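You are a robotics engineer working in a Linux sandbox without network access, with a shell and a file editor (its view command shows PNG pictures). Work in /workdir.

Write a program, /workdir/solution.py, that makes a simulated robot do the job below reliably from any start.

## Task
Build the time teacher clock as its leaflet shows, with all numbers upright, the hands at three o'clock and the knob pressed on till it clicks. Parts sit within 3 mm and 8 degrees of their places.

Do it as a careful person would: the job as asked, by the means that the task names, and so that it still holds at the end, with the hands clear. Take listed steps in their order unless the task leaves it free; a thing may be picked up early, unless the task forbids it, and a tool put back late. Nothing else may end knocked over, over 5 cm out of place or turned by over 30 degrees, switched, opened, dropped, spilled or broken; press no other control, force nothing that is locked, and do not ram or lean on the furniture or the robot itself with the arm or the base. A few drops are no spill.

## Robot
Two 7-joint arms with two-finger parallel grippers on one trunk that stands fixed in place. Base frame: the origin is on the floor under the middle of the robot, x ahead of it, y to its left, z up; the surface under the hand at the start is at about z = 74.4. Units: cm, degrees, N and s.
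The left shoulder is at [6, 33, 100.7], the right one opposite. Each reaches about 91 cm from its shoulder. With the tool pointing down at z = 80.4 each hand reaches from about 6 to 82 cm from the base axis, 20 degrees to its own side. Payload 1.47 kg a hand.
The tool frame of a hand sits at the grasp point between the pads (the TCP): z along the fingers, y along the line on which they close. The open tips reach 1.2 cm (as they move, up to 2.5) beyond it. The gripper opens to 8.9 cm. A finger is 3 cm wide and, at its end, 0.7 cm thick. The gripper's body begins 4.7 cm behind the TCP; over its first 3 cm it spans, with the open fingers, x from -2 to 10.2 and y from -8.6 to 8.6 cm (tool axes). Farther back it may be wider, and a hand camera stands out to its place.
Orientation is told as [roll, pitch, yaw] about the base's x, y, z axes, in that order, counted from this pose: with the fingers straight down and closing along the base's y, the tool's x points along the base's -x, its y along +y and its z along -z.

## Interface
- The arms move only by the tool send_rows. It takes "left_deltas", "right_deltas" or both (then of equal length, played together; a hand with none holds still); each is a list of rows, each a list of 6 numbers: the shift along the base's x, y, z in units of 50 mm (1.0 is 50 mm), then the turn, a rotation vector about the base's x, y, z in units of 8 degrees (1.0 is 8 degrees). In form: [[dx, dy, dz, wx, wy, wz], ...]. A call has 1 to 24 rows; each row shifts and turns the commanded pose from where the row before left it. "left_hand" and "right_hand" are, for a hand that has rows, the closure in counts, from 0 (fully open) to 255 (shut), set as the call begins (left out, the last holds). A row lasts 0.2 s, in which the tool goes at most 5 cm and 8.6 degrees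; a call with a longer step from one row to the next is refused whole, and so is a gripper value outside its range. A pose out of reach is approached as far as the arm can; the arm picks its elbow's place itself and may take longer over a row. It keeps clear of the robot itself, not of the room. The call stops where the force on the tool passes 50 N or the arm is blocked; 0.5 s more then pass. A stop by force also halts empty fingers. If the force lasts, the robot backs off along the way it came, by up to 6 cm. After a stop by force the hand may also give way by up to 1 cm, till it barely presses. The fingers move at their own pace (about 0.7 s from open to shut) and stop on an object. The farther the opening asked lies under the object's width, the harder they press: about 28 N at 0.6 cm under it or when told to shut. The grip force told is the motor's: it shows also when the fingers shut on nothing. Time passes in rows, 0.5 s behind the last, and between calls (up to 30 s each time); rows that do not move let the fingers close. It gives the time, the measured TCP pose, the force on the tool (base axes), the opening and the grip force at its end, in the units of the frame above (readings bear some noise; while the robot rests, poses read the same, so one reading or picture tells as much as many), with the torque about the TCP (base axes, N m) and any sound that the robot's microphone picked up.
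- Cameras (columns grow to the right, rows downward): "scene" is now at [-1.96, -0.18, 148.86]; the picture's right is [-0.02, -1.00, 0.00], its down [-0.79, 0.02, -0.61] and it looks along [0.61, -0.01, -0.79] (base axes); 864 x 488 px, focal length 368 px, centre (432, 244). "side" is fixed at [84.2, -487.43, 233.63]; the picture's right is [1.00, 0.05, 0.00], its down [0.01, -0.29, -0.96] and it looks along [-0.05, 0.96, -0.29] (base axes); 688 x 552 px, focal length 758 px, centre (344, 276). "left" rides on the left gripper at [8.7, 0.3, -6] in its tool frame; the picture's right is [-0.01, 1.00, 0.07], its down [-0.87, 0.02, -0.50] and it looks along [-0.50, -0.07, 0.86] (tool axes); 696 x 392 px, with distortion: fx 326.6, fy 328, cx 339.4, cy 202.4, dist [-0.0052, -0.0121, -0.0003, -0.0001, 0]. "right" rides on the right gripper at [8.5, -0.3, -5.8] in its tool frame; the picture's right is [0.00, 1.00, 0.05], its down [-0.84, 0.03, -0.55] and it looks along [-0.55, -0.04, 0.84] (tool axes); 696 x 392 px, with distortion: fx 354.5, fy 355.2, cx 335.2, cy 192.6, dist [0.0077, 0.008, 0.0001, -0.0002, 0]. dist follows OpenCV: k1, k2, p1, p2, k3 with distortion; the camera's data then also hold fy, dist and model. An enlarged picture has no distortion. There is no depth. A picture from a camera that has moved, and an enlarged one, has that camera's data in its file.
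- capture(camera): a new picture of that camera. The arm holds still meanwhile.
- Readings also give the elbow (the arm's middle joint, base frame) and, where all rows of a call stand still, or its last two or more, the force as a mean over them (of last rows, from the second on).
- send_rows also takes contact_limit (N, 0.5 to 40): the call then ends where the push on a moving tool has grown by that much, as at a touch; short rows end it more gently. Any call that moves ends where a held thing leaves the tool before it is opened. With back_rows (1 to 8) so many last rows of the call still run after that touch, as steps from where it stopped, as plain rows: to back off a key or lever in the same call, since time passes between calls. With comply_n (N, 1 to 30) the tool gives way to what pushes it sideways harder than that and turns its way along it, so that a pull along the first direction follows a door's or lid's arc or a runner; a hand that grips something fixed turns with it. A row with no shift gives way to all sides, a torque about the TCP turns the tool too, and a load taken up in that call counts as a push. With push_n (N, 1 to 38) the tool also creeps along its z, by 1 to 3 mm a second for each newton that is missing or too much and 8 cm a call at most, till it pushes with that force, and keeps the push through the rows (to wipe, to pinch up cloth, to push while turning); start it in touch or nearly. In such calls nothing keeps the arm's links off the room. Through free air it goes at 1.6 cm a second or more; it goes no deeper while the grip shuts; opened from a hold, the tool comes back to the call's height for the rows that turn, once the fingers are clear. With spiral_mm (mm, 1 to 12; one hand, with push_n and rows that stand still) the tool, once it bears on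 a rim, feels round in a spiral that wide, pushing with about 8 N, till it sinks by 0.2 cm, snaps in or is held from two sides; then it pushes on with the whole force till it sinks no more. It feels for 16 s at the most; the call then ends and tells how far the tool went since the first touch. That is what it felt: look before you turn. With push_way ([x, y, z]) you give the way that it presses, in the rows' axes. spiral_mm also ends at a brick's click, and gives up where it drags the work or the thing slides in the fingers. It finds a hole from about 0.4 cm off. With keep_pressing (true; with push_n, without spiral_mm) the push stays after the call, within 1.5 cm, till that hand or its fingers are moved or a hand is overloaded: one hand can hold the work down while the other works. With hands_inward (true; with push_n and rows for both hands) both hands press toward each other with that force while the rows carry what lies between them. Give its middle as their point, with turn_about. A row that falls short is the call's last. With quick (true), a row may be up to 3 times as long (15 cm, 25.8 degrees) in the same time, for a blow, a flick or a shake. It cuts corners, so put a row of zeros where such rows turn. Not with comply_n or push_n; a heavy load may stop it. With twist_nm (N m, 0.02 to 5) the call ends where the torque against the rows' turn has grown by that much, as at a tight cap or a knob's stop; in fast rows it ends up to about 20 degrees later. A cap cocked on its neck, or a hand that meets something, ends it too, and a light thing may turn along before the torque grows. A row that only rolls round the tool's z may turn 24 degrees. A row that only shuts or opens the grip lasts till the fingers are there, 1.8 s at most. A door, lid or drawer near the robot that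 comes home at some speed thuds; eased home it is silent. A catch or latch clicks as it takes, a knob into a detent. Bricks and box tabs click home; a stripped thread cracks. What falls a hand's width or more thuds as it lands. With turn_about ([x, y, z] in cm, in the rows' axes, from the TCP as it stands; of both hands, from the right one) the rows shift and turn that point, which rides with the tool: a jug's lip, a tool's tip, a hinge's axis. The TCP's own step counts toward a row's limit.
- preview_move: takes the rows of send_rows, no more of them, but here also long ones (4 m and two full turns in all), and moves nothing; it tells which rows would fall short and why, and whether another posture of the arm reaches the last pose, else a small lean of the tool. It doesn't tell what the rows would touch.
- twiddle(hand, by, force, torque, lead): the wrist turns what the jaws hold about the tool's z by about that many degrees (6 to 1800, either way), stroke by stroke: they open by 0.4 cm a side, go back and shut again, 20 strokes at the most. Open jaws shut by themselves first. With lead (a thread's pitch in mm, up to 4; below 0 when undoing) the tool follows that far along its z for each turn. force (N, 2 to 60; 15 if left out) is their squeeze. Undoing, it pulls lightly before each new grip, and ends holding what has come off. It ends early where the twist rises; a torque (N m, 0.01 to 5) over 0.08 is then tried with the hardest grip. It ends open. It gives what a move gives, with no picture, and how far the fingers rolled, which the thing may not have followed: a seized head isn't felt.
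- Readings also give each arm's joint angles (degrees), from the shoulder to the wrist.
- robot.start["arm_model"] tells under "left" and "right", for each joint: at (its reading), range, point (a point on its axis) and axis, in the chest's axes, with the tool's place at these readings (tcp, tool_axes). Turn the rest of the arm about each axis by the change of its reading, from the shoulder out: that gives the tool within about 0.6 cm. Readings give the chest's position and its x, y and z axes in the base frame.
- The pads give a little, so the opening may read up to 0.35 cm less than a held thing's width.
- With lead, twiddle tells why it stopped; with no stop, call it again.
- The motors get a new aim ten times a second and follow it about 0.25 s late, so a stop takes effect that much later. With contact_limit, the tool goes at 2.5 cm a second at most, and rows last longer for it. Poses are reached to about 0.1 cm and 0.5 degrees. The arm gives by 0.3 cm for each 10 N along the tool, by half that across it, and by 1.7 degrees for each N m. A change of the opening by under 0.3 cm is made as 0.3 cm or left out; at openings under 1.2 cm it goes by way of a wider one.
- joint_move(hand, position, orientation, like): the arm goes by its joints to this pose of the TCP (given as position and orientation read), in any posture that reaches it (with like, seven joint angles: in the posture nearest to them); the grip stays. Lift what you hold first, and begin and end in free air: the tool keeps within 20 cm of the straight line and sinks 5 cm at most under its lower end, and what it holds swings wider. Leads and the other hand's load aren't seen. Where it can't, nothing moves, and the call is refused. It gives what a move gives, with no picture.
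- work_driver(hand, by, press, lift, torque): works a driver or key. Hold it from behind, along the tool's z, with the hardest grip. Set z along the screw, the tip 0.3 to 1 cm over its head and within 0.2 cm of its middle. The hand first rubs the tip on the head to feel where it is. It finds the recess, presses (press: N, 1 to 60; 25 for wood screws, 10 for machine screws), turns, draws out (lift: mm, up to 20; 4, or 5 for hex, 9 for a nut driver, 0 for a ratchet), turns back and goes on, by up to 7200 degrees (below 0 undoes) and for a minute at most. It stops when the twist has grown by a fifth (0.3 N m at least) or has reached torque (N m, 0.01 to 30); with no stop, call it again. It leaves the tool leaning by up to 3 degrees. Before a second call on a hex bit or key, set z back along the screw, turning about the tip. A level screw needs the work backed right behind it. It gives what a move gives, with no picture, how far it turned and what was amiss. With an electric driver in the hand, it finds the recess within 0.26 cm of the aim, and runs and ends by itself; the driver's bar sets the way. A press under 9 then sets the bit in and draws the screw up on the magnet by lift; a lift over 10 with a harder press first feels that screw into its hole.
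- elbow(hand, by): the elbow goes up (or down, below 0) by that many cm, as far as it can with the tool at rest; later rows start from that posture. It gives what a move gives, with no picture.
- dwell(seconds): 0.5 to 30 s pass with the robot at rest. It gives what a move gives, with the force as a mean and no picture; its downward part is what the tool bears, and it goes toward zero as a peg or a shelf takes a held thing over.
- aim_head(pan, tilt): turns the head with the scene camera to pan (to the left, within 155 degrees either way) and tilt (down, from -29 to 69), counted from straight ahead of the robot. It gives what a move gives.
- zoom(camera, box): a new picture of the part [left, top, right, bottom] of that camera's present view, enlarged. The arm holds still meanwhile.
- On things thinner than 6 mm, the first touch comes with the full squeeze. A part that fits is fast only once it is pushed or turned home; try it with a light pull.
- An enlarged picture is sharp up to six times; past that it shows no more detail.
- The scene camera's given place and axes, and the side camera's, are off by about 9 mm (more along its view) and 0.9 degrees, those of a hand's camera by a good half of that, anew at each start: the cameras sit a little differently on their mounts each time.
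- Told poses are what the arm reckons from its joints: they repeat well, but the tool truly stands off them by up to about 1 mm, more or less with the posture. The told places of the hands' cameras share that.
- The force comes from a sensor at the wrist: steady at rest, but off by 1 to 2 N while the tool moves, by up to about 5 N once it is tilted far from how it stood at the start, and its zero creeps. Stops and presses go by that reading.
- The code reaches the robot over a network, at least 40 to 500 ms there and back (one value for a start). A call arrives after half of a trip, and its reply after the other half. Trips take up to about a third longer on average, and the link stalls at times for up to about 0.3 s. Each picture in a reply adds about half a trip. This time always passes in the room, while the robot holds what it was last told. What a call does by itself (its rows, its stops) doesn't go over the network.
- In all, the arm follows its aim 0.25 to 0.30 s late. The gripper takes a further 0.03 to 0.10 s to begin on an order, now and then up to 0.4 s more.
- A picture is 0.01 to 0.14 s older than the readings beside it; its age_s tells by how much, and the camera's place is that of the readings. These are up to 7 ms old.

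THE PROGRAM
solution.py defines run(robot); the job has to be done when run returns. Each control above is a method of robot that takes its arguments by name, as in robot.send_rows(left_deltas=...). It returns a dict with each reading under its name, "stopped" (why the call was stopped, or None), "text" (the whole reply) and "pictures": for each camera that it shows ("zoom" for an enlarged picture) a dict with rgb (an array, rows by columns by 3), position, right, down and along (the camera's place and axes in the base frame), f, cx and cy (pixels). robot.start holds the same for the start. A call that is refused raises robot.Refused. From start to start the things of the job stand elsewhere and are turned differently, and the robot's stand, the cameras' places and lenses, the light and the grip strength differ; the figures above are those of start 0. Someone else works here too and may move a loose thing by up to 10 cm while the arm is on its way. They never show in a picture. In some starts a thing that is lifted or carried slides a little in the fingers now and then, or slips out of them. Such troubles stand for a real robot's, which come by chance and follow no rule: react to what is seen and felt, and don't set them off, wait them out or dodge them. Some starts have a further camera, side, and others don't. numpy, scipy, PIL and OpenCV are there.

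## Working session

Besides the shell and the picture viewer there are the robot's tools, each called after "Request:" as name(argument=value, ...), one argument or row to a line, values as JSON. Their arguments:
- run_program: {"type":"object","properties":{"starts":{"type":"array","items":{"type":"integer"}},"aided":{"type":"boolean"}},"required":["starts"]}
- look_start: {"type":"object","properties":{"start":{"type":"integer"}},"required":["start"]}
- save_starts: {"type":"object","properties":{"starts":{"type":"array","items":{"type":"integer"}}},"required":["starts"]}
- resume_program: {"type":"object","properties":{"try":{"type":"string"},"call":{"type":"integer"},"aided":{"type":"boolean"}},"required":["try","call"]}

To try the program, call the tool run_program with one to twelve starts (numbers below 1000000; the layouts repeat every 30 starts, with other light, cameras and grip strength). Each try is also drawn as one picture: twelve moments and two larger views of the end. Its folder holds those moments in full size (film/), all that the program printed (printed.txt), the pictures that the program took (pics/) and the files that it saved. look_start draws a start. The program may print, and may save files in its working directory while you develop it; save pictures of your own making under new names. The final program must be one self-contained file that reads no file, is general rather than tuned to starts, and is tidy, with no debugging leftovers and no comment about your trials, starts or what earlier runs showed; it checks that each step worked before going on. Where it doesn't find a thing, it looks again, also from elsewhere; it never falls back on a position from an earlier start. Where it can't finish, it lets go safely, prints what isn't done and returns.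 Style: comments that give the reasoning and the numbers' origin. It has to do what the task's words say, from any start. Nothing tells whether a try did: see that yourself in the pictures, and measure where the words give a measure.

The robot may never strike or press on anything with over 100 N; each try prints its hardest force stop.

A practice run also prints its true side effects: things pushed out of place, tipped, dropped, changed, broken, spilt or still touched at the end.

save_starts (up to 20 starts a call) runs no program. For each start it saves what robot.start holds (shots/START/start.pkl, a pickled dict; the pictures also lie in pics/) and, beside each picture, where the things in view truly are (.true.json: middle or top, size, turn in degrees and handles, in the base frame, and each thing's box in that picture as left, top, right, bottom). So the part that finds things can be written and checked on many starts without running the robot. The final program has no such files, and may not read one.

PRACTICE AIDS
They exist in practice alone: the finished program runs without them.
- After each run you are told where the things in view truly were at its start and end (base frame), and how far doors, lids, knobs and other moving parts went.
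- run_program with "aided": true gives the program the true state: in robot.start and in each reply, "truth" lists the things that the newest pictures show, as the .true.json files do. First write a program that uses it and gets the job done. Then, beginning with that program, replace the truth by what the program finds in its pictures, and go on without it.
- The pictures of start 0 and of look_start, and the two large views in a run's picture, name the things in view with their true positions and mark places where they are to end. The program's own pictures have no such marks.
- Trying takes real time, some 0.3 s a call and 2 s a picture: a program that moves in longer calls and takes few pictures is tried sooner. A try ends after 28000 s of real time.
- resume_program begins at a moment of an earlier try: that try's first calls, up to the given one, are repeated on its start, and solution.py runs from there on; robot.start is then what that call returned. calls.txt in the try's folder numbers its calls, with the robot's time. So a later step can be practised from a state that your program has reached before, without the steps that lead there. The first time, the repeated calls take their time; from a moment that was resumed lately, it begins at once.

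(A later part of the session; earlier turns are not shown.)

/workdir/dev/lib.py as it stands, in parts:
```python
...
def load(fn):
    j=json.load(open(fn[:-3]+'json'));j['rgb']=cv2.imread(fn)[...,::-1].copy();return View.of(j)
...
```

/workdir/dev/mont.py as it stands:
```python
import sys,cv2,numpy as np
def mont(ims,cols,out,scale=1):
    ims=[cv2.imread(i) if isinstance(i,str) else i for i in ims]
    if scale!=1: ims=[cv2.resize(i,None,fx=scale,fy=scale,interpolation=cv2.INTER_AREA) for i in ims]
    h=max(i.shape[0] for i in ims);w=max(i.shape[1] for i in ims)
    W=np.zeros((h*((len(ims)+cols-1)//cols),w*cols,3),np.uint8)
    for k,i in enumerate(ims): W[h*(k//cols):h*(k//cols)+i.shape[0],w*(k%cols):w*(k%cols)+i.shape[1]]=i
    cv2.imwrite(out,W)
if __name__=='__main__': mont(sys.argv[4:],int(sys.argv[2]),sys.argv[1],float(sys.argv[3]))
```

```bash
cd /workdir; cat src/60_plan.py
```

```text
# --------------------------------------------------------------------------
# Planning: which arm holds a part how, and by which way it goes
# --------------------------------------------------------------------------

CARRY_HEIGHT = FACE_THICKNESS + PIN_HEIGHT + 1.2    # of a part over the table: clear of the pin
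PICK_PLAY, RELEASE_PLAY = 1.0, 0.6                  # how much wider than a part the jaws open
# Fingers that point down reach 72 cm from the shoulder; leaning out by 45 degrees, 87 cm.
# Leaning back by more than 15 degrees would bring the camera down among the parts.
LEANS, WIDE_LEANS = (0, 8, -8, 15, -15, 22, 30, 37, 45), (-15, 0, 15, 30, 45, 57)


@dataclass
class Hold:
    arm: Arm
    part: Part
    width: float
    grip: np.ndarray        # the tool's pose in the part's frame
    cost: float
    exact: bool = True      # if not, the part may turn as the jaws close on it

    def firm(self):
        """Whether the jaws press on something of the part's width; the pads give a little."""
        spare = self.arm.gap - self.width
        return self.arm.grips() and (-0.4 < spare < 0.25 or not self.exact)

    def landing(self, lean):
        """The part's pose, at this lean, when it or a fingertip meets the ground under it."""
        T = tool_pose((0, 0, 0), 0, lean) @ inverse(self.grip)
        hanging = np.vstack([apply(self.grip, finger_points(self.width)), self.part.corners])
        return pose(-np.r_[apply(T, self.part.middle)[:2], apply(T, hanging)[:, 2].min()]) @ T

    def righting(self):
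        """The most nearly upright landing. A blade that points down gives the camera room."""
        return min((T for T in map(self.landing, (-50, -44, -30) + WIDE_LEANS)
                    if apply(T @ self.grip, CAMERA_POINTS)[:, 2].min() > 0.7), key=tilt_of)


@dataclass
class Move:
    """A part goes in this hold to a seat, in the face's frame, or to a spot on the table."""
    cost: float
    hold: Hold
    seat: np.ndarray = None
    spot: np.ndarray = None

    def __lt__(self, other):
        return self.cost < other.cost


def pinching(point, facing, lean, width):
    """The tool's pose with the lowest edge of its pads at a point's height, on both sides of it.

    A leaning pad bears with its low corner. That corner moves in, right to the point at 45
    degrees, so that the patch of contact stays centred.
    """
    turned, edge = tool_pose((0, 0, 0), facing, lean), -np.sign(lean) * PAD_WIDTH / 2
    corner = point + heading(facing) * edge * (1 - abs(lean) / 45)
    return pose(corner - apply(turned, (edge, 0, tip_length(width)))) @ turned


def holds_of(part, arms, pinches):
    """All ways to pinch the upright part. The tool can only lean about its closing line."""
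    # The fingertips stay just over the face, or the table, when the part is home.
    foot = {"block": POCKET_DEPTH + 0.3, "hand": 0.2, "knob": 0.55}[part.kind]
    holds = []
    for pinch, side, lean in itertools.product(pinches, (90, -90), LEANS):
        grip = pinching(np.r_[pinch.centre, foot], pinch.angle + side, lean, pinch.width)
        # A part that slips out of leaning pads tumbles, so any lean at all has its cost.
        cost = pinch.cost + max(lean / 25, -lean / 12) + 0.4 * (lean != 0)
        holds += [Hold(arm, part, pinch.width, grip, cost + 0.1 * arm.parked) for arm in arms]
    return holds


def rough_holds(part, T, arms):
    """Ways to get hold of a part in any pose, along any level line.

    The best have contacts that face each other, on a narrow width, deep between the pads.
    """
    holds = []
    for facing in range(0, 360, 10):
        corners = apply(spin(-facing) @ T, part.solids[0].corners)
        width, line = np.ptp(corners[:, 1]), corners[:, 1]
        contacts = corners[line < line.min() + 0.15], corners[line > line.max() - 0.15]
        first = np.maximum(contacts[0].min(0), contacts[1].min(0))
        last = np.minimum(contacts[0].max(0), contacts[1].max(0))
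        skew = norm(np.maximum(first - last, 0)[[0, 2]]) / width
        for lean, aside, deep in itertools.product(WIDE_LEANS, (0, -0.8, 0.8), (0.9, 0.4)):
            point = apply(spin(facing), (first + last) / 2 + (aside, 0, -deep))
            point[2] = max(point[2], corners[:, 2].min() + 0.25)
            if aside == 0 or abs(lean) < 20:
                grip = inverse(T) @ pinching(point, facing, lean, width)
                cost = 4 * min(skew, 0.5) + 0.7 * width + abs(aside) - 2 * deep + abs(lean) / 60
                holds += [Hold(arm, part, width, grip, cost, exact=False) for arm in arms]
    return holds


class Table:
    """What is known to lie where."""

    def __init__(self, room, face):
        self.room, self.face = room, face
        self.loose, self.fitted = {}, {}    # poses in the base frame, and in the face's frame
        # After a failure the costs are shaken, so that the same hold is not tried again and again.
        self.shake, self.dice = 0.0, np.random.default_rng(0)

    def places(self):
        return {**self.loose, **{part: self.face @ seat for part, seat in self.fitted.items()}}

    def forget(self, part):
        self.loose.pop(part, None)
        self.fitted.pop(part, None)

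    def unclaimed(self, part, off_face=False):
        """A test for points over the table that no other known part takes up."""
        taken = [(apply(T, solid.corners.mean(0)), 1.8) for other, T in self.places().items()
                 if other is not part for solid in other.solids]
        taken += [(self.face[:3, 3], FACE_RADIUS)] * off_face

        def test(points):
            free = [(norm(points[:, :2] - middle[:2], axis=1) > radius)
                    | (points[:, 2] > middle[2] + 1.8) for middle, radius in taken]
            return np.all(free + [self.room.margin(points) > 0.5], axis=0)

        return test

    def taken(self, part, T):
        """Whether another part is known to be there: a 6 upside down passes for a 9."""
        return any(norm(apply(place, other.middle) - apply(T, part.middle)) < 1.2
                   for other, place in self.places().items()
                   if other is not part and other.kind == "block")

    def above(self, hold, T):
        """The tool's pose when it carries the part right over the pose T."""
        lowest = apply(T, hold.part.corners)[:, 2].min()
        return raised(T @ hold.grip, max(1.0, self.room.z + CARRY_HEIGHT - lowest))

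    def carried(self, tool, load):
        """This pose, at the height at which a load is carried there.

        That is about 1 cm over the pin, the seated blocks or the loose ones, also if the face has
        been pushed by 10 cm. From higher up, a part that slips out could bounce off the table.
        """
        points = apply(tool, np.vstack([finger_points(4), CAMERA_POINTS, load]))
        away = norm(points[:, :2] - self.face[:2, 3], axis=1)
        heights = np.interp(away, (10.5, 13, 22, 24), (CARRY_HEIGHT, 4.4, 4.4, 3.2))
        return raised(tool, (self.room.z + heights - points[:, 2]).max())

    def room_to_spare(self, arm, tool, load=np.empty((0, 3))):
        """How far the arm and its load stay from the wall and the leaflet."""
        wrist, elbow = arm.links(tool)
        bare = np.vstack([box((-1.5, -3.3, 0), (1.5, 3.3, 2.5)), load])
        hand = apply(tool, np.vstack([GRIPPER[:, :3], bare]))
        points = np.vstack([np.linspace(wrist, elbow, 4), hand])
        radii = np.r_[[6] * 4, GRIPPER[:, 3], np.zeros(len(bare))]
        # The wall is only known by the table's edge, so it gets 2 cm more.
        room = np.minimum(distance(self.room.wall, points) - 2, distance(self.room.leaflet, points))
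        return (room - radii).min()

    def crowding(self, points, part):
        """0 where these points of the hand about a part have ample room; infinite with none."""
        bodies = [(self.face, PIN), (self.face, DIAL)]
        for other, T in self.places().items():
            if norm(T[:2, 3] - points[:, :2], axis=1).min() < 8:
                bodies += [(T, solid) for solid in other.solids if solid is not part.solids[0]]
        play = np.array([distance(solid.planes, apply(inverse(T), points)).min()
                         for T, solid in bodies])
        return np.inf if play.min() < 0.08 else 3 * np.maximum(0, 0.45 - play).sum()

    def effort(self, hold, T, opening):
        """How awkward it is to have a part at T in this hold; infinite if it cannot be done."""
        tool, above = T @ hold.grip, self.above(hold, T)
        strain = max(hold.arm.strain(tool), hold.arm.strain(above))
        if strain == np.inf:
            return np.inf
        spare = min(self.room_to_spare(hold.arm, tool), self.room_to_spare(hold.arm, above))
        if spare < max(0, 0.5 - self.shake):
            return np.inf
        points = apply(tool, np.vstack([finger_points(hold.width + opening), CAMERA_POINTS]))
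        return strain + max(0, 2.5 - spare) / 2 + self.crowding(points, hold.part)

    def usable(self, holds, T, opening):
        """The holds that work for a part at T as (cost, hold), the best first."""
        rated = [(hold.cost + self.effort(hold, T, opening) + self.shake * self.dice.random(), hold)
                 for hold in holds]
        return sorted([entry for entry in rated if entry[0] < np.inf], key=lambda entry: entry[0])

    def route(self, arm, joints, goal, load):
        """Poses that lead from these joint angles to the goal, or None.

        The joints turn evenly, so the tool swings in an arc. Where that comes near the room, or
        takes a load toward the table's edge, the hand first draws back toward the robot. With a
        load, poses all along the arcs are given. Without, only their ends are, and an arc that
        sags or soars is split in the middle.
        """
        ends = (arm.chain(joints)[0], goal)
        least = min(2.2, *(self.room_to_spare(arm, T, load) for T in ends)) - 0.3
        draws = [[(0, [])], [(0, [])]]
        for options, T in zip(draws, ends):
            ways = (bearing(arm.shoulder * (1, 0.75, 1) - T[:3, 3]), 180 - 15 * np.sign(T[1, 3]))
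            for (rank, way), by in itertools.product(enumerate(ways), (8, 16, 24)):
                drawn = pose(by * heading(way)) @ T
                drawn = self.carried(drawn, load) if len(load) else drawn
                if arm.strain(drawn) < np.inf and self.room_to_spare(arm, drawn, load) > least:
                    options.append((by + rank, [drawn]))
        for out, back in sorted(itertools.product(*draws), key=lambda two: two[0][0] + two[1][0]):
            path, ahead, first = [], out[1] + back[1] + [goal], joints
            for _ in range(15):
                last = arm.posture(ahead[0])
                swing = np.array([arm.chain(q)[0] for q in np.linspace(first, last, 21)])
                lows = np.array([apply(T, finger_points(4))[:, 2].min() for T in swing])
                floor = min(lows[0], lows[-1], self.room.z + CARRY_HEIGHT + 1)
                if len(load):
                    swing = np.array([self.carried(T, load) for T in swing])
                    inside = self.room.margin(swing[:, :3, 3])
                    if inside.min() < min(8, inside[0], inside[-1]) - 1:
                        break
                elif lows.min() < floor - 0.3 or lows.max() > max(lows[0], lows[-1]) + 3:
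                    ahead.insert(0, raised(swing[10], (lows[0] + lows[-1]) / 2 + 0.7 - lows[10]))
                    continue
                if min(self.room_to_spare(arm, T, load) for T in swing) < least:
                    break
                path += [*swing[1:-1], ahead.pop(0)] if len(load) else [ahead.pop(0)]
                if not ahead:
                    return path
                first = last
        return None

    def free_spots(self, part, arm):
        """Places with room for the part and the fingers, as (cost, place), the handiest first."""
        spots = level_grid((52, 0, self.room.z), 48, 3).reshape(-1, 3)
        room = np.minimum(self.room.margin(spots),
                          norm(spots[:, :2] - self.face[:2, 3], axis=1) - FACE_RADIUS)
        for other, T in self.loose.items():
            if other is not part:
                corners = apply(T, other.corners)[:, :2]
                room = np.minimum(room, norm(spots[:, None, :2] - corners, axis=2).min(1))
        room -= max(part.radius + 1.5, 4.5)
        span = norm(spots[:, :2] - arm.shoulder[:2], axis=1)
        costs = (norm(spots - self.loose[part][:3, 3], axis=1) / 60 + np.maximum(2 - room, 0) / 5
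                 + np.maximum(abs(span - 52) - 16, 0) / 4
                 + np.maximum(20 - self.room.margin(spots), 0) / 20)
        return [(costs[i], spots[i]) for i in np.argsort(costs) if room[i] > 0]

    def plan(self, part, arms):
        """The next move toward a loose part's home: right there if one hold serves both ends."""
        holds, source = holds_of(part, arms, part.pinches), self.loose[part]
        picks = self.usable(holds, source, PICK_PLAY) if tilt_of(source) < 1 else []
        if not picks:
            return self.rescue(part, arms)
        seats = [part.home @ spin(turn) for turn in (range(0, 360, 90) if part is KNOB else [0])]
        best = min(Move(cost + self.effort(hold, self.face @ seat, RELEASE_PLAY), hold, seat=seat)
                   for cost, hold in picks[:80] for seat in seats)
        if best.cost < np.inf:
            return best
        return self.stopover(part, picks, self.usable(holds, self.face @ part.home, RELEASE_PLAY))

    def stopover(self, part, picks, finishes):
        """A move to a pose on the table where one of the holds `finishes` can take the part."""
        if not finishes:
            raise Trouble(f"the {part.name}'s place is out of reach")
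        source, best = self.loose[part], Move(np.inf, None)
        lying = pose(-np.r_[source[:2, 3], apply(source, part.corners)[:, 2].min()]) @ source
        for detour, spot in self.free_spots(part, finishes[0][1].arm):
            if picks[0][0] + finishes[0][0] + detour > best.cost - 0.3:
                break
            for turn in range(-180, 180, 30):
                T = pose(spot, (0, 0, turn)) @ lying
                onward = min(cost + self.effort(hold, T, PICK_PLAY) for cost, hold in finishes[:6])
                for cost, hold in picks[:8] if onward < best.cost else ():
                    cost += onward + detour + abs(turn) / 900 + self.effort(hold, T, RELEASE_PLAY)
                    best = min(best, Move(cost, hold, spot=T))
        if best.hold is None:
            raise Trouble(f"there is no place to change the grip on the {part.name}")
        return best

    def rescue(self, part, arms):
        """A move that brings a fallen, far or hemmed-in part into the open, or else a neighbour.

        The tool changes its lean on the way, which turns the part up by as much as 72 degrees.
        Let go like that, a part that lay on its side tips onto its foot, and one that stood on
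        its head onto its side. A clock hand is stood on its point, past upright, and tips over.
        """
        def away(other):
            return norm(self.loose[other][:3, 3] - self.loose[part][:3, 3])

        for moved in sorted((p for p in self.loose if away(p) < p.radius + 6), key=away):
            source = self.loose[moved]
            holds = rough_holds(moved, source, arms)
            picks = self.usable(holds, source, PICK_PLAY)
            if moved.kind == "hand" and tilt_of(source) > 150 and picks:
                flips = [hold for hold in holds if tilt_of(hold.righting()) < 81]
                if flips and not self.usable(flips, source, PICK_PLAY):
                    return self.stopover(moved, picks, [(0, hold) for hold in flips])
                picks = self.usable(flips, source, PICK_PLAY) or picks
            picks.sort(key=lambda pick: pick[0] + tilt_of(pick[1].righting()) / 8)
            for _, hold in picks[:12]:
                best = min(self.landings(hold), default=Move(np.inf, None))
                if best.cost < np.inf:
                    return best
        raise Trouble(f"the fingers cannot get at the {part.name}")

    def landings(self, hold):
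        """Moves that set the part down on a free spot, as upright as this hold allows."""
        righted = hold.righting()
        for (detour, spot), roll in itertools.product(self.free_spots(hold.part, hold.arm)[:60],
                                                      (0, -45, 45, -90, 90, -135, 135)):
            T = pose(spot, (0, 0, bearing(spot - hold.arm.shoulder) + roll)) @ righted
            yield Move(detour + abs(roll) / 200 + self.effort(hold, T, PICK_PLAY), hold, spot=T)
```

```bash
cd /workdir; ls runs/024_start48 runs/024_start48/pics; cat runs/024_start48/printed.txt runs/024_start48/calls.txt; cat runs/024_start48/trace.txt | head -30; python3 dev/sum.py '024*' | tail -120
```

```text
runs/024_start48:
calls.txt
film
film.png
kept.pkl
pics
printed.txt
solution.py
trace.txt

runs/024_start48/pics:
000_left.json
000_left.png
000_right.json
000_right.png
000_scene.json
000_scene.png
Not finished: aim_head was refused: no such method. Not in place: number 1 block, number 2 block, number 3 block, number 4 block, number 5 block, number 6 block, number 7 block, number 8 block, number 9 block, number 10 block, number 11 block, number 12 block, short hand, long hand, centre knob. The knob has not clicked.
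cpu 0 calls 9
1 1.7 s joint_move
2 3.5 s joint_move
      # 1 join l 0 {} t 1.7 [35.99, 31.02, 121.74] [-0.2, 0.2, 39.9] q [   4  -26    0  100    0  106 -136] el [ -2  34 129] F [0.3, -0.1, 0.0] gap 8.88 0.1 
      # 2 join r 0 {} t 3.5 [35.98, -31.05, 121.76] [0.2, -0.1, -40.0] q [   4  -26    0  100    0  106 -136] el [ -2 -34 129] F [-0.1, -0.1, 0.1] gap 8.88 0.0 
      # 3 aim_head aim_head was refused: no such method
TROUBLE aim_head was refused: no such method 
      # 4 aim_head aim_head was refused: no such method
TROUBLE aim_head was refused: no such method 
      # 5 aim_head aim_head was refused: no such method
TROUBLE aim_head was refused: no such method 
      # 6 aim_head aim_head was refused: no such method
TROUBLE aim_head was refused: no such method 
      # 7 aim_head aim_head was refused: no such method
TROUBLE aim_head was refused: no such method 
      # 8 aim_head aim_head was refused: no such method
TROUBLE aim_head was refused: no such method 
      # 9 aim_head aim_head was refused: no such method
TROUBLE aim_head was refused: no such method 
#679 short: grip .99 2.34 17.0
#710 short: examine short hand [52. 24. 74.6] .9 (([49.72, 24.08, 74.57]), 178, 160)
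#710 short: plan left lean 57 cost .04 [52. 24.] ('RESCUE', 'short hand', 79)
#745 short: examine short hand [52. 24. 74.6] .84 (([55.9 , 24.29, 73.56]), 1, 102)
#761 short: examine short hand [55.9 24.3 74.1] .86 (([55.91, 24.3 , 73.56]), 1, 103)
#798 long : TROUBLE the right arm was stopped in row 7 (right hand): the held thing left the tool; the commanded pose is now the measured one
#831 long : face 10 [.04 -.17 .01 -.03]
#831 long : examine long hand [68.8 -24.3 74.1] .91 (([68.91, -24.36, 73.57]), 0, -132)
#860 centr: look .7 [-.01 .18 17.11]
#872 centr: TROUBLE TEST DROP r=1.2
#875 centr: confirm long hand .4 [-.62 -.11 .33]
#905 centr: survey centre knob [74.8 3.1 73.6] -129 .36
#924 centr: knob [.01 .01 . -.04 .14 -.1]
#926 centr: press 20 [.19 -.08 -.17 -.44 -.56 -.1] [-2.2, .7, 18.1] snap
#931 centr: confirm long hand .45 [-.26 -.1 .65]
== 024_start48
#3 # 3 aim_head aim_head was refused: no such method
#3 : TROUBLE aim_head was refused: no such method
#4 # 4 aim_head aim_head was refused: no such method
#4 : TROUBLE aim_head was refused: no such method
#5 # 5 aim_head aim_head was refused: no such method
#5 : TROUBLE aim_head was refused: no such method
#6 # 6 aim_head aim_head was refused: no such method
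#6 : TROUBLE aim_head was refused: no such method
#7 # 7 aim_head aim_head was refused: no such method
#7 : TROUBLE aim_head was refused: no such method
#8 # 8 aim_head aim_head was refused: no such method
#8 : TROUBLE aim_head was refused: no such method
#9 # 9 aim_head aim_head was refused: no such method
#9 : TROUBLE aim_head was refused: no such method
== 024_start63
#131 4: grip 1.6 2.41 .1
#135 4: look .92 [-2.45 7.46 9.5]
#195 6: TROUBLE TEST DROP r=8.7
#246 7: TROUBLE TEST DROP r=9.9
#259 7: survey 7 [106.6 32.2 73.5] 86 .06
#275 7: examine 7 [63.3 11.7 75.5] .84 (([62.48, 10.35, 76.73]), 90, 4)
#275 7: plan left lean 57 cost .2 [58. 21.] ('RESCUE', '7', 6)
#280 7: look .23 [-.02 -.04 .63]
#284 7: grip 2.4 3.24 23.0
#311 7: examine 7 [58. 21. 74.5] .88 (([57.46, 20.92, 73.5]), 1, -1)
#363 9: TROUBLE TEST DROP r=21.8
#455 11: jaws .71 [. .03 -.24 -.01 . -.]
#458 11: sunk [-.03 .03 .32 -. -.01 .2] -.4
#482 11: confirm 11 .87 [-.21 -.04 1.05]
#520 12: sunk [.03 .04 .43 .03 .13 -.14] -.1
#521 12: rubbed [.09 .03 -.11 .21 . -.11] [-1.2, -1.7, 4.8]
#540 short: TROUBLE TEST DROP r=16.1
#570 short: confirm short hand .24 [-.61 -.68 -170.64]
#570 short: examine short hand [68.3 -14.2 74.] .91 (([68.29, -14.26, 73.44]), 0, -180)
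#585 short: jaws .43 [-. . .15 -. -. -8.7]
#592 short: confirm short hand .6 [-.04 .13 -11.77]
#609 short: confirm short hand .68 [-.18 .09 -10.71]
#609 short: SWING short hand
#609 short: TROUBLE the fingers cannot swing the short hand
#612 short: confirm short hand .9 [-.05 .06 -12.68]
#638 short: confirm short hand .68 [-.15 .1 -10.97]
#638 short: SWING short hand
#638 short: TROUBLE the fingers cannot swing the short hand
#641 short: confirm short hand .93 [-.03 .05 -13.2]
#667 short: confirm short hand .68 [-.16 .1 -10.96]
#667 short: SWING short hand
#667 short: TROUBLE the fingers cannot swing the short hand
#670 short: confirm short hand .93 [-.06 .07 -12.51]
#696 short: confirm short hand .66 [-.12 .09 -11.68]
#696 short: SWING short hand
#696 short: TROUBLE the fingers cannot swing the short hand
#699 short: confirm short hand .9 [-.07 .07 -12.4]
#725 short: confirm short hand .67 [-.16 .09 -11.21]
#725 short: SWING short hand
#725 short: TROUBLE the fingers cannot swing the short hand
#728 short: confirm short hand .92 [-.04 .05 -13.04]
#754 short: confirm short hand .69 [-.11 .1 -11.36]
#754 short: SWING short hand
#754 short: TROUBLE the fingers cannot swing the short hand
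#757 short: confirm short hand .9 [-.06 .07 -12.42]
#783 short: confirm short hand .67 [-.13 .06 -11.3]
#783 short: SWING short hand
#783 short: TROUBLE the fingers cannot swing the short hand
== 024_start68
#70 1: TROUBLE TEST DROP r=11.1
#86 1: survey 1 [58.4 9.2 74.8] 5 .14
#102 1: examine 1 [44.2 19.8 76.8] .83 (([44.71, 21.09, 75.93]), 90, 16)
#102 1: plan left lean 57 cost .14 [49. 27.] ('RESCUE', '1', 6)
#107 1: look .41 [-.03 -.01 1.9]
#136 1: examine 1 [49. 27. 75.8] .95 (([48.28, 27.48, 74.75]), 1, -116)
#156 1: jaws .82 [. .01 -.22 . -. -.]
#283 7: plan left lean 45 cost .9 [64. 24.] ('RESCUE', '7', 0)
#320 7: face 11 [.06 -. .03 .09]
#320 7: examine 7 [64. 24. 75.8] .93 (([64.02, 23.98, 74.72]), 1, 36)
#342 7: sunk [.02 -.02 .61 .05 -.19 .06] .6
#343 7: rubbed [.07 .01 .06 -.02 -.31 .06] [.1, .0, 4.6]
#360 8: TROUBLE TEST DROP r=16.7
#391 8: jaws .52 [. -.02 -.19 .01 -. .]
#409 9: TROUBLE TEST DROP r=8.5
#425 9: survey 9 [79.4 1.1 74.8] 131 .17
#441 9: examine 9 [66. -2.6 76.8] .87 (([63.99, -2.13, 77.59]), 51, -43)
#441 9: plan right lean 15 cost .27 [55. -15.] ('RESCUE', '9', 9)
#445 9: look .37 [.01 . -.14]
#449 9: grip 3.28 3.59 27.0
#476 9: examine 9 [55. -15. 75.8] .93 (([54.94, -14.98, 74.74]), 1, -160)
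#504 10: look .71 [-.14 .01 1.28]
#606 short: TROUBLE TEST DROP r=1.1
#622 short: survey short hand [81.2 6.1 74.8] 1 .49
#638 short: examine short hand [71.6 3.8 76.8] .73 (([68.65, 3.54, 80.13]), 141, 9)
#654 short: examine short hand [68.7 3.9 79.7] .89 (([68.67, 4.04, 79.39]), 32, -169)
#654 short: plan left lean 0 cost .39 [58. 24.] ('RESCUE', 'short hand', 3)
#686 short: examine short hand [58. 24. 75.8] .9 (([58.07, 23.49, 74.74]), 1, 86)
#730 long : TROUBLE TEST DROP r=7.8
#747 long : survey long hand [108.4 20. 74.8] -5 .41
#763 long : examine long hand [71.4 10. 76.8] .87 (([70.12, 9.98, 77.45]), 39, -44)
#763 long : plan left lean 15 cost .75 [64. 27.] ('RESCUE', 'long hand', 7)
#767 long : look .57 [-.03 . .14]
#798 long : face 12 [-. .1 -.01 -.24]
#798 long : examine long hand [64. 27. 75.8] .91 (([64.06, 25.76, 74.75]), 0, -69)
#833 centr: TROUBLE TEST DROP r=10.6
#836 centr: confirm long hand .52 [-.87 -.34 2.35]
#890 centr: knob [.05 -.03 .1 -. -. -.]
#891 centr: press 12 [.08 -.03 -.03 -.16 -.32 -.] [-3.7, 1.8, 11.8] snap
#896 centr: confirm long hand .44 [-.28 -.06 -.05]
```

Request:
save_starts(
  starts=[48,18],
)

```text
shots/48: start.pkl, pics/000_scene.true.json, pics/000_right.true.json, pics/000_left.true.json
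shots/18: start.pkl, pics/000_scene.true.json, pics/000_right.true.json, pics/000_left.true.json, pics/000_side.true.json
```

```bash
cd /workdir; python3 -c "
import pickle
for s in (48,18):
    d=pickle.load(open(f'shots/{s}/start.pkl','rb'))
    print(s,list(d.keys()))
    print(d['text'][:3000])
    for k,p in d['pictures'].items():
        print(k,{a:(b if a!='rgb' else b.shape) for a,b in p.items()})
"; python3 dev/mont.py /tmp/m.png 2 1 shots/48/pics/000_scene.png shots/18/pics/000_scene.png
```

```text
48 ['stopped', 'text', 'time_s', 'left_position', 'left_orientation', 'left_force', 'left_ft_torque', 'left_finger_gap', 'left_finger_force', 'left_joint angles', 'left_elbow', 'right_position', 'right_orientation', 'right_force', 'right_ft_torque', 'right_finger_gap', 'right_finger_force', 'right_joint angles', 'right_elbow', 'chest position', 'chest axes', 'pictures', 'arm_model']
time_s: 0.0
left_position: [35.79, 15.87, 109.93]
left_orientation: [0.0, 0.0, 0.0]
left_force: [0.0, 0.0, 0.0]
left_ft_torque: [0.0, 0.0, 0.0]
left_finger_gap: 8.88
left_finger_force: 0.0
left_joint angles: [50.5, -26.8, -15.4, 119.7, -6.9, 86.4, -142.9]
left_elbow: [1.52, 40.6, 129.09]
right_position: [37.19, -12.24, 107.74]
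right_orientation: [0.0, 0.0, 0.0]
right_force: [0.0, 0.0, 0.0]
right_ft_torque: [0.0, 0.0, 0.0]
right_finger_gap: 8.88
right_finger_force: 0.2
right_joint angles: [56.8, -21.5, -18.8, 118.9, -6.9, 81.7, -139.8]
right_elbow: [4.11, -39.09, 129.8]
chest position: [0.01, 0.0, 100.71]
chest axes: [[1.0, 0.0, 0.0], [0.0, 1.0, 0.0], [0.0, 0.0, 1.0]]
scene {'position': array([-313.2 ,  101.54,  206.76]), 'right': array([-0.2624, -0.9649,  0.    ]), 'down': array([-0.292 ,  0.0794, -0.9531]), 'along': array([ 0.9197, -0.2501, -0.3026]), 'f': 670.4, 'cx': 432.0, 'cy': 244.0, 'age_s': 0.041, 'rgb': (488, 864, 3)}
right {'position': array([ 28.45, -11.8 , 113.97]), 'right': array([-0.0253,  0.9988, -0.0421]), 'down': array([0.8377, 0.0441, 0.5444]), 'along': array([ 0.5456, -0.0215, -0.8377]), 'f': 363.4, 'cx': 329.7, 'cy': 198.8, 'fy': 364.3, 'dist': array([ 0.0045, -0.0028,  0.0007,  0.001 ,  0.    ]), 'model': 'radial', 'age_s': 0.035, 'rgb': (392, 696, 3)}
left {'position': array([ 26.47,  16.43, 116.33]), 'right': array([0.078 , 0.9952, 0.06  ]), 'down': array([ 0.8876, -0.0967,  0.4503]), 'along': array([ 0.4539,  0.0181, -0.8909]), 'f': 320.4, 'cx': 362.2, 'cy': 192.4, 'fy': 320.4, 'dist': array([ 0.0173, -0.0074, -0.0009, -0.0006,  0.    ]), 'model': 'radial', 'age_s': 0.032, 'rgb': (392, 696, 3)}
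18 ['stopped', 'text', 'time_s', 'left_position', 'left_orientation', 'left_force', 'left_ft_torque', 'left_finger_gap', 'left_finger_force', 'left_joint angles', 'left_elbow', 'right_position', 'right_orientation', 'right_force', 'right_ft_torque', 'right_finger_gap', 'right_finger_force', 'right_joint angles', 'right_elbow', 'chest position', 'chest axes', 'head pan, tilt', 'pictures', 'arm_model']
time_s: 0.0
left_position: [42.46, 18.55, 104.47]
left_orientation: [0.0, 0.0, 0.0]
left_force: [0.0, 0.0, 0.0]
left_ft_torque: [0.0, 0.0, 0.0]
left_finger_gap: 8.88
left_finger_force: 0.0
left_joint angles: [72.6, -24.2, -42.2, 120.9, -16.4, 77.9, -143.6]
left_elbow: [6.8, 42.11, 129.0]
right_position: [43.48, -15.84, 99.83]
right_orientation: [0.0, 0.0, 0.0]
right_force: [0.0, 0.0, 0.0]
right_ft_torque: [0.0, 0.0, 0.0]
right_finger_gap: 8.88
right_finger_force: 0.1
right_joint angles: [66.7, -15.7, -38.3, 124.4, -10.4, 68.4, -146.6]
right_elbow: [7.41, -37.93, 130.0]
chest position: [-0.01, 0.0, 100.69]
chest axes: [[1.0, 0.0, 0.0], [0.0, 1.0, 0.0], [0.0, 0.0, 1.0]]
head pan, tilt: [-4.5, 53.8]
scene {'position': array([ -2.14,  -0.63, 148.68]), 'right': array([-0.0778, -0.997 ,  0.    ]), 'down': array([-0.805 ,  0.0628, -0.59  ]), 'along': array([ 0.5882, -0.0459, -0.8074]), 'f': 332.9, 'cx': 432.0, 'cy': 244.0, 'age_s': 0.03, 'rgb': (488, 864, 3)}
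right {'position': array([ 34.49, -15.64, 105.99]), 'right': array([-0.0085,  0.9976,  0.0677]), 'down': array([ 0.8826, -0.0243,  0.4694]), 'along': array([ 0.47  ,  0.0638, -0.8803]), 'f': 335.8, 'cx': 349.7, 'cy': 190.3, 'fy': 337.6, 'dist': array([-0.0422,  0.0283, -0.0001, -0.0006,  0.    ]), 'model': 'radial', 'age_s': 0.03, 'rgb': (392, 696, 3)}
left {'position': array([ 33.18,  19.14, 110.52]), 'right': array([-0.0274,  0.9989,  0.0391]), 'down': array([0.8736, 0.0049, 0.4865]), 'along': array([ 0.4858,  0.0475, -0.8728]), 'f': 341.6, 'cx': 327.1, 'cy': 200.9, 'fy': 343.2, 'dist': array([ 0.0119,  0.0012, -0.0017,  0.0001,  0.    ]), 'model': 'radial', 'age_s': 0.028, 'rgb': (392, 696, 3)}
side {'position': array([  92.85, -323.19,  229.85]), 'right': array([0.9917, 0.1282, 0.    ]), 'down': array([ 0.0516, -0.3994, -0.9153]), 'along': array([-0.1173,  0.9078, -0.4027]), 'f': 758.3, 'cx': 344.0, 'cy': 276.0, 'age_s': 0.098, 'rgb': (552, 688, 3)}
```

View /tmp/m.png

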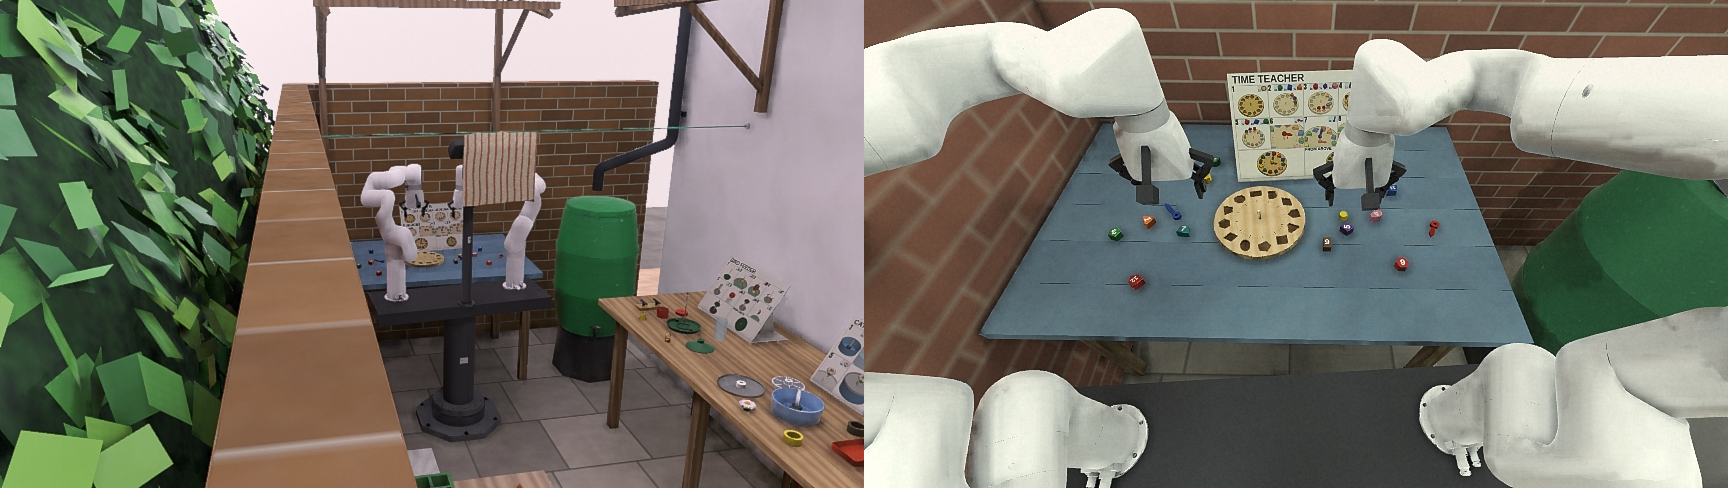

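Request:
save_starts(
  starts=[60,61,62,64,65,66,67,69,70,71,72,73,74,75,76,77,78,79,42,36],
)

```text
shots/60: start.pkl, pics/000_scene.true.json, pics/000_right.true.json, pics/000_left.true.json, pics/000_side.true.json
shots/61: start.pkl, pics/000_scene.true.json, pics/000_right.true.json, pics/000_left.true.json
shots/62: start.pkl, pics/000_scene.true.json, pics/000_right.true.json, pics/000_left.true.json
shots/64: start.pkl, pics/000_scene.true.json, pics/000_right.true.json, pics/000_left.true.json
shots/65: start.pkl, pics/000_scene.true.json, pics/000_right.true.json, pics/000_left.true.json
shots/66: start.pkl, pics/000_scene.true.json, pics/000_right.true.json, pics/000_left.true.json, pics/000_side.true.json
shots/67: start.pkl, pics/000_scene.true.json, pics/000_right.true.json, pics/000_left.true.json
shots/69: start.pkl, pics/000_scene.true.json, pics/000_right.true.json, pics/000_left.true.json, pics/000_side.true.json
shots/70: start.pkl, pics/000_scene.true.json, pics/000_right.true.json, pics/000_left.true.json, pics/000_side.true.json
shots/71: start.pkl, pics/000_scene.true.json, pics/000_right.true.json, pics/000_left.true.json
shots/72: start.pkl, pics/000_scene.true.json, pics/000_right.true.json, pics/000_left.true.json
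shots/73: start.pkl, pics/000_scene.true.json, pics/000_right.true.json, pics/000_left.true.json, pics/000_side.true.json
shots/74: start.pkl, pics/000_scene.true.json, pics/000_right.true.json, pics/000_left.true.json
shots/75: start.pkl, pics/000_scene.true.json, pics/000_right.true.json, pics/000_left.true.json, pics/000_side.true.json
shots/76: start.pkl, pics/000_scene.true.json, pics/000_right.true.json, pics/000_left.true.json, pics/000_side.true.json
shots/77: start.pkl, pics/000_scene.true.json, pics/000_right.true.json, pics/000_left.true.json, pics/000_side.true.json
shots/78: start.pkl, pics/000_scene.true.json, pics/000_right.true.json, pics/000_left.true.json, pics/000_side.true.json
shots/79: start.pkl, pics/000_scene.true.json, pics/000_right.true.json, pics/000_left.true.json
shots/42: start.pkl, pics/000_scene.true.json, pics/000_right.true.json, pics/000_left.true.json
shots/36: start.pkl, pics/000_scene.true.json, pics/000_right.true.json, pics/000_left.true.json, pics/000_side.true.json
```

Request:
save_starts(
  starts=[90,91,92,93,94,95,96,97,98,99,100,101,102,103,104,105,106,107,108,109],
)

```text
shots/90: start.pkl, pics/000_scene.true.json, pics/000_right.true.json, pics/000_left.true.json
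shots/91: start.pkl, pics/000_scene.true.json, pics/000_right.true.json, pics/000_left.true.json
shots/92: start.pkl, pics/000_scene.true.json, pics/000_right.true.json, pics/000_left.true.json, pics/000_side.true.json
shots/93: start.pkl, pics/000_scene.true.json, pics/000_right.true.json, pics/000_left.true.json
shots/94: start.pkl, pics/000_scene.true.json, pics/000_right.true.json, pics/000_left.true.json, pics/000_side.true.json
shots/95: start.pkl, pics/000_scene.true.json, pics/000_right.true.json, pics/000_left.true.json
shots/96: start.pkl, pics/000_scene.true.json, pics/000_right.true.json, pics/000_left.true.json, pics/000_side.true.json
shots/97: start.pkl, pics/000_scene.true.json, pics/000_right.true.json, pics/000_left.true.json
shots/98: start.pkl, pics/000_scene.true.json, pics/000_right.true.json, pics/000_left.true.json, pics/000_side.true.json
shots/99: start.pkl, pics/000_scene.true.json, pics/000_right.true.json, pics/000_left.true.json
shots/100: start.pkl, pics/000_scene.true.json, pics/000_right.true.json, pics/000_left.true.json
shots/101: start.pkl, pics/000_scene.true.json, pics/000_right.true.json, pics/000_left.true.json
shots/102: start.pkl, pics/000_scene.true.json, pics/000_right.true.json, pics/000_left.true.json
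shots/103: start.pkl, pics/000_scene.true.json, pics/000_right.true.json, pics/000_left.true.json, pics/000_side.true.json
shots/104: start.pkl, pics/000_scene.true.json, pics/000_right.true.json, pics/000_left.true.json
shots/105: start.pkl, pics/000_scene.true.json, pics/000_right.true.json, pics/000_left.true.json
shots/106: start.pkl, pics/000_scene.true.json, pics/000_right.true.json, pics/000_left.true.json
shots/107: start.pkl, pics/000_scene.true.json, pics/000_right.true.json, pics/000_left.true.json, pics/000_side.true.json
shots/108: start.pkl, pics/000_scene.true.json, pics/000_right.true.json, pics/000_left.true.json, pics/000_side.true.json
shots/109: start.pkl, pics/000_scene.true.json, pics/000_right.true.json, pics/000_left.true.json
```

Request:
save_starts(
  starts=[30000,30001,30002,30003,30004,30005,30006,30007,30008,30009,600010,600011,600012,600013,600014,600015,600016,600017,600018,600019],
)

```text
shots/30000: start.pkl, pics/000_scene.true.json, pics/000_right.true.json, pics/000_left.true.json, pics/000_side.true.json
shots/30001: start.pkl, pics/000_scene.true.json, pics/000_right.true.json, pics/000_left.true.json, pics/000_side.true.json
shots/30002: start.pkl, pics/000_scene.true.json, pics/000_right.true.json, pics/000_left.true.json, pics/000_side.true.json
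shots/30003: start.pkl, pics/000_scene.true.json, pics/000_right.true.json, pics/000_left.true.json, pics/000_side.true.json
shots/30004: start.pkl, pics/000_scene.true.json, pics/000_right.true.json, pics/000_left.true.json, pics/000_side.true.json
shots/30005: start.pkl, pics/000_scene.true.json, pics/000_right.true.json, pics/000_left.true.json, pics/000_side.true.json
shots/30006: start.pkl, pics/000_scene.true.json, pics/000_right.true.json, pics/000_left.true.json, pics/000_side.true.json
shots/30007: start.pkl, pics/000_scene.true.json, pics/000_right.true.json, pics/000_left.true.json
shots/30008: start.pkl, pics/000_scene.true.json, pics/000_right.true.json, pics/000_left.true.json
shots/30009: start.pkl, pics/000_scene.true.json, pics/000_right.true.json, pics/000_left.true.json
shots/600010: start.pkl, pics/000_scene.true.json, pics/000_right.true.json, pics/000_left.true.json
shots/600011: start.pkl, pics/000_scene.true.json, pics/000_right.true.json, pics/000_left.true.json
shots/600012: start.pkl, pics/000_scene.true.json, pics/000_right.true.json, pics/000_left.true.json
shots/600013: start.pkl, pics/000_scene.true.json, pics/000_right.true.json, pics/000_left.true.json
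shots/600014: start.pkl, pics/000_scene.true.json, pics/000_right.true.json, pics/000_left.true.json, pics/000_side.true.json
shots/600015: start.pkl, pics/000_scene.true.json, pics/000_right.true.json, pics/000_left.true.json, pics/000_side.true.json
shots/600016: start.pkl, pics/000_scene.true.json, pics/000_right.true.json, pics/000_left.true.json, pics/000_side.true.json
shots/600017: start.pkl, pics/000_scene.true.json, pics/000_right.true.json, pics/000_left.true.json
shots/600018: start.pkl, pics/000_scene.true.json, pics/000_right.true.json, pics/000_left.true.json, pics/000_side.true.json
shots/600019: start.pkl, pics/000_scene.true.json, pics/000_right.true.json, pics/000_left.true.json, pics/000_side.true.json
```

```bash
cd /workdir; python3 -c "
import pickle,os,json,glob,numpy as np
rows=[]
for s in sorted(map(int,os.listdir('shots'))):
    d=pickle.load(open(f'shots/{s}/start.pkl','rb'))
    p=d['pictures']['scene']
    odd = 'head pan, tilt' not in d or abs(p['position'][2]-148.7)>3 or set(d['pictures'])-{'side'}!={'scene','left','right'}
    rows.append((s,p['f'],d['pictures']['left']['f'],d['pictures']['right']['f'],*d['pictures']['left']['rgb'].shape[:2],*p['rgb'].shape[:2],*d['chest position'],d['left_finger_gap']))
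    if odd: print(s,p['position'],p['f'],list(d['pictures']))
r=np.array(rows);print(len(r));print(r.min(0));print(r.max(0))
for f in sorted(glob.glob('runs/*/pics/000_scene.json')):
    j=json.load(open(f))
    if abs(j['position'][2]-148.7)>3: print(f,j['position'])
print(len({f.split('start')[1] for f in glob.glob('runs/*')}))
"
```

```text
48 [-313.2   101.54  206.76] 670.4 ['scene', 'right', 'left']
81
[ 0.0000e+00  2.9150e+02  3.0020e+02  3.0160e+02  3.9200e+02  6.9600e+02
  4.8800e+02  8.6400e+02 -2.0000e-02 -2.0000e-02  1.0068e+02  8.8700e+00]
[6.00019e+05 6.70400e+02 4.06000e+02 4.00200e+02 3.92000e+02 6.96000e+02
 4.88000e+02 8.64000e+02 2.00000e-02 2.00000e-02 1.00720e+02 8.90000e+00]
runs/024_start48/pics/000_scene.json [-313.2, 101.54, 206.76]
41
```

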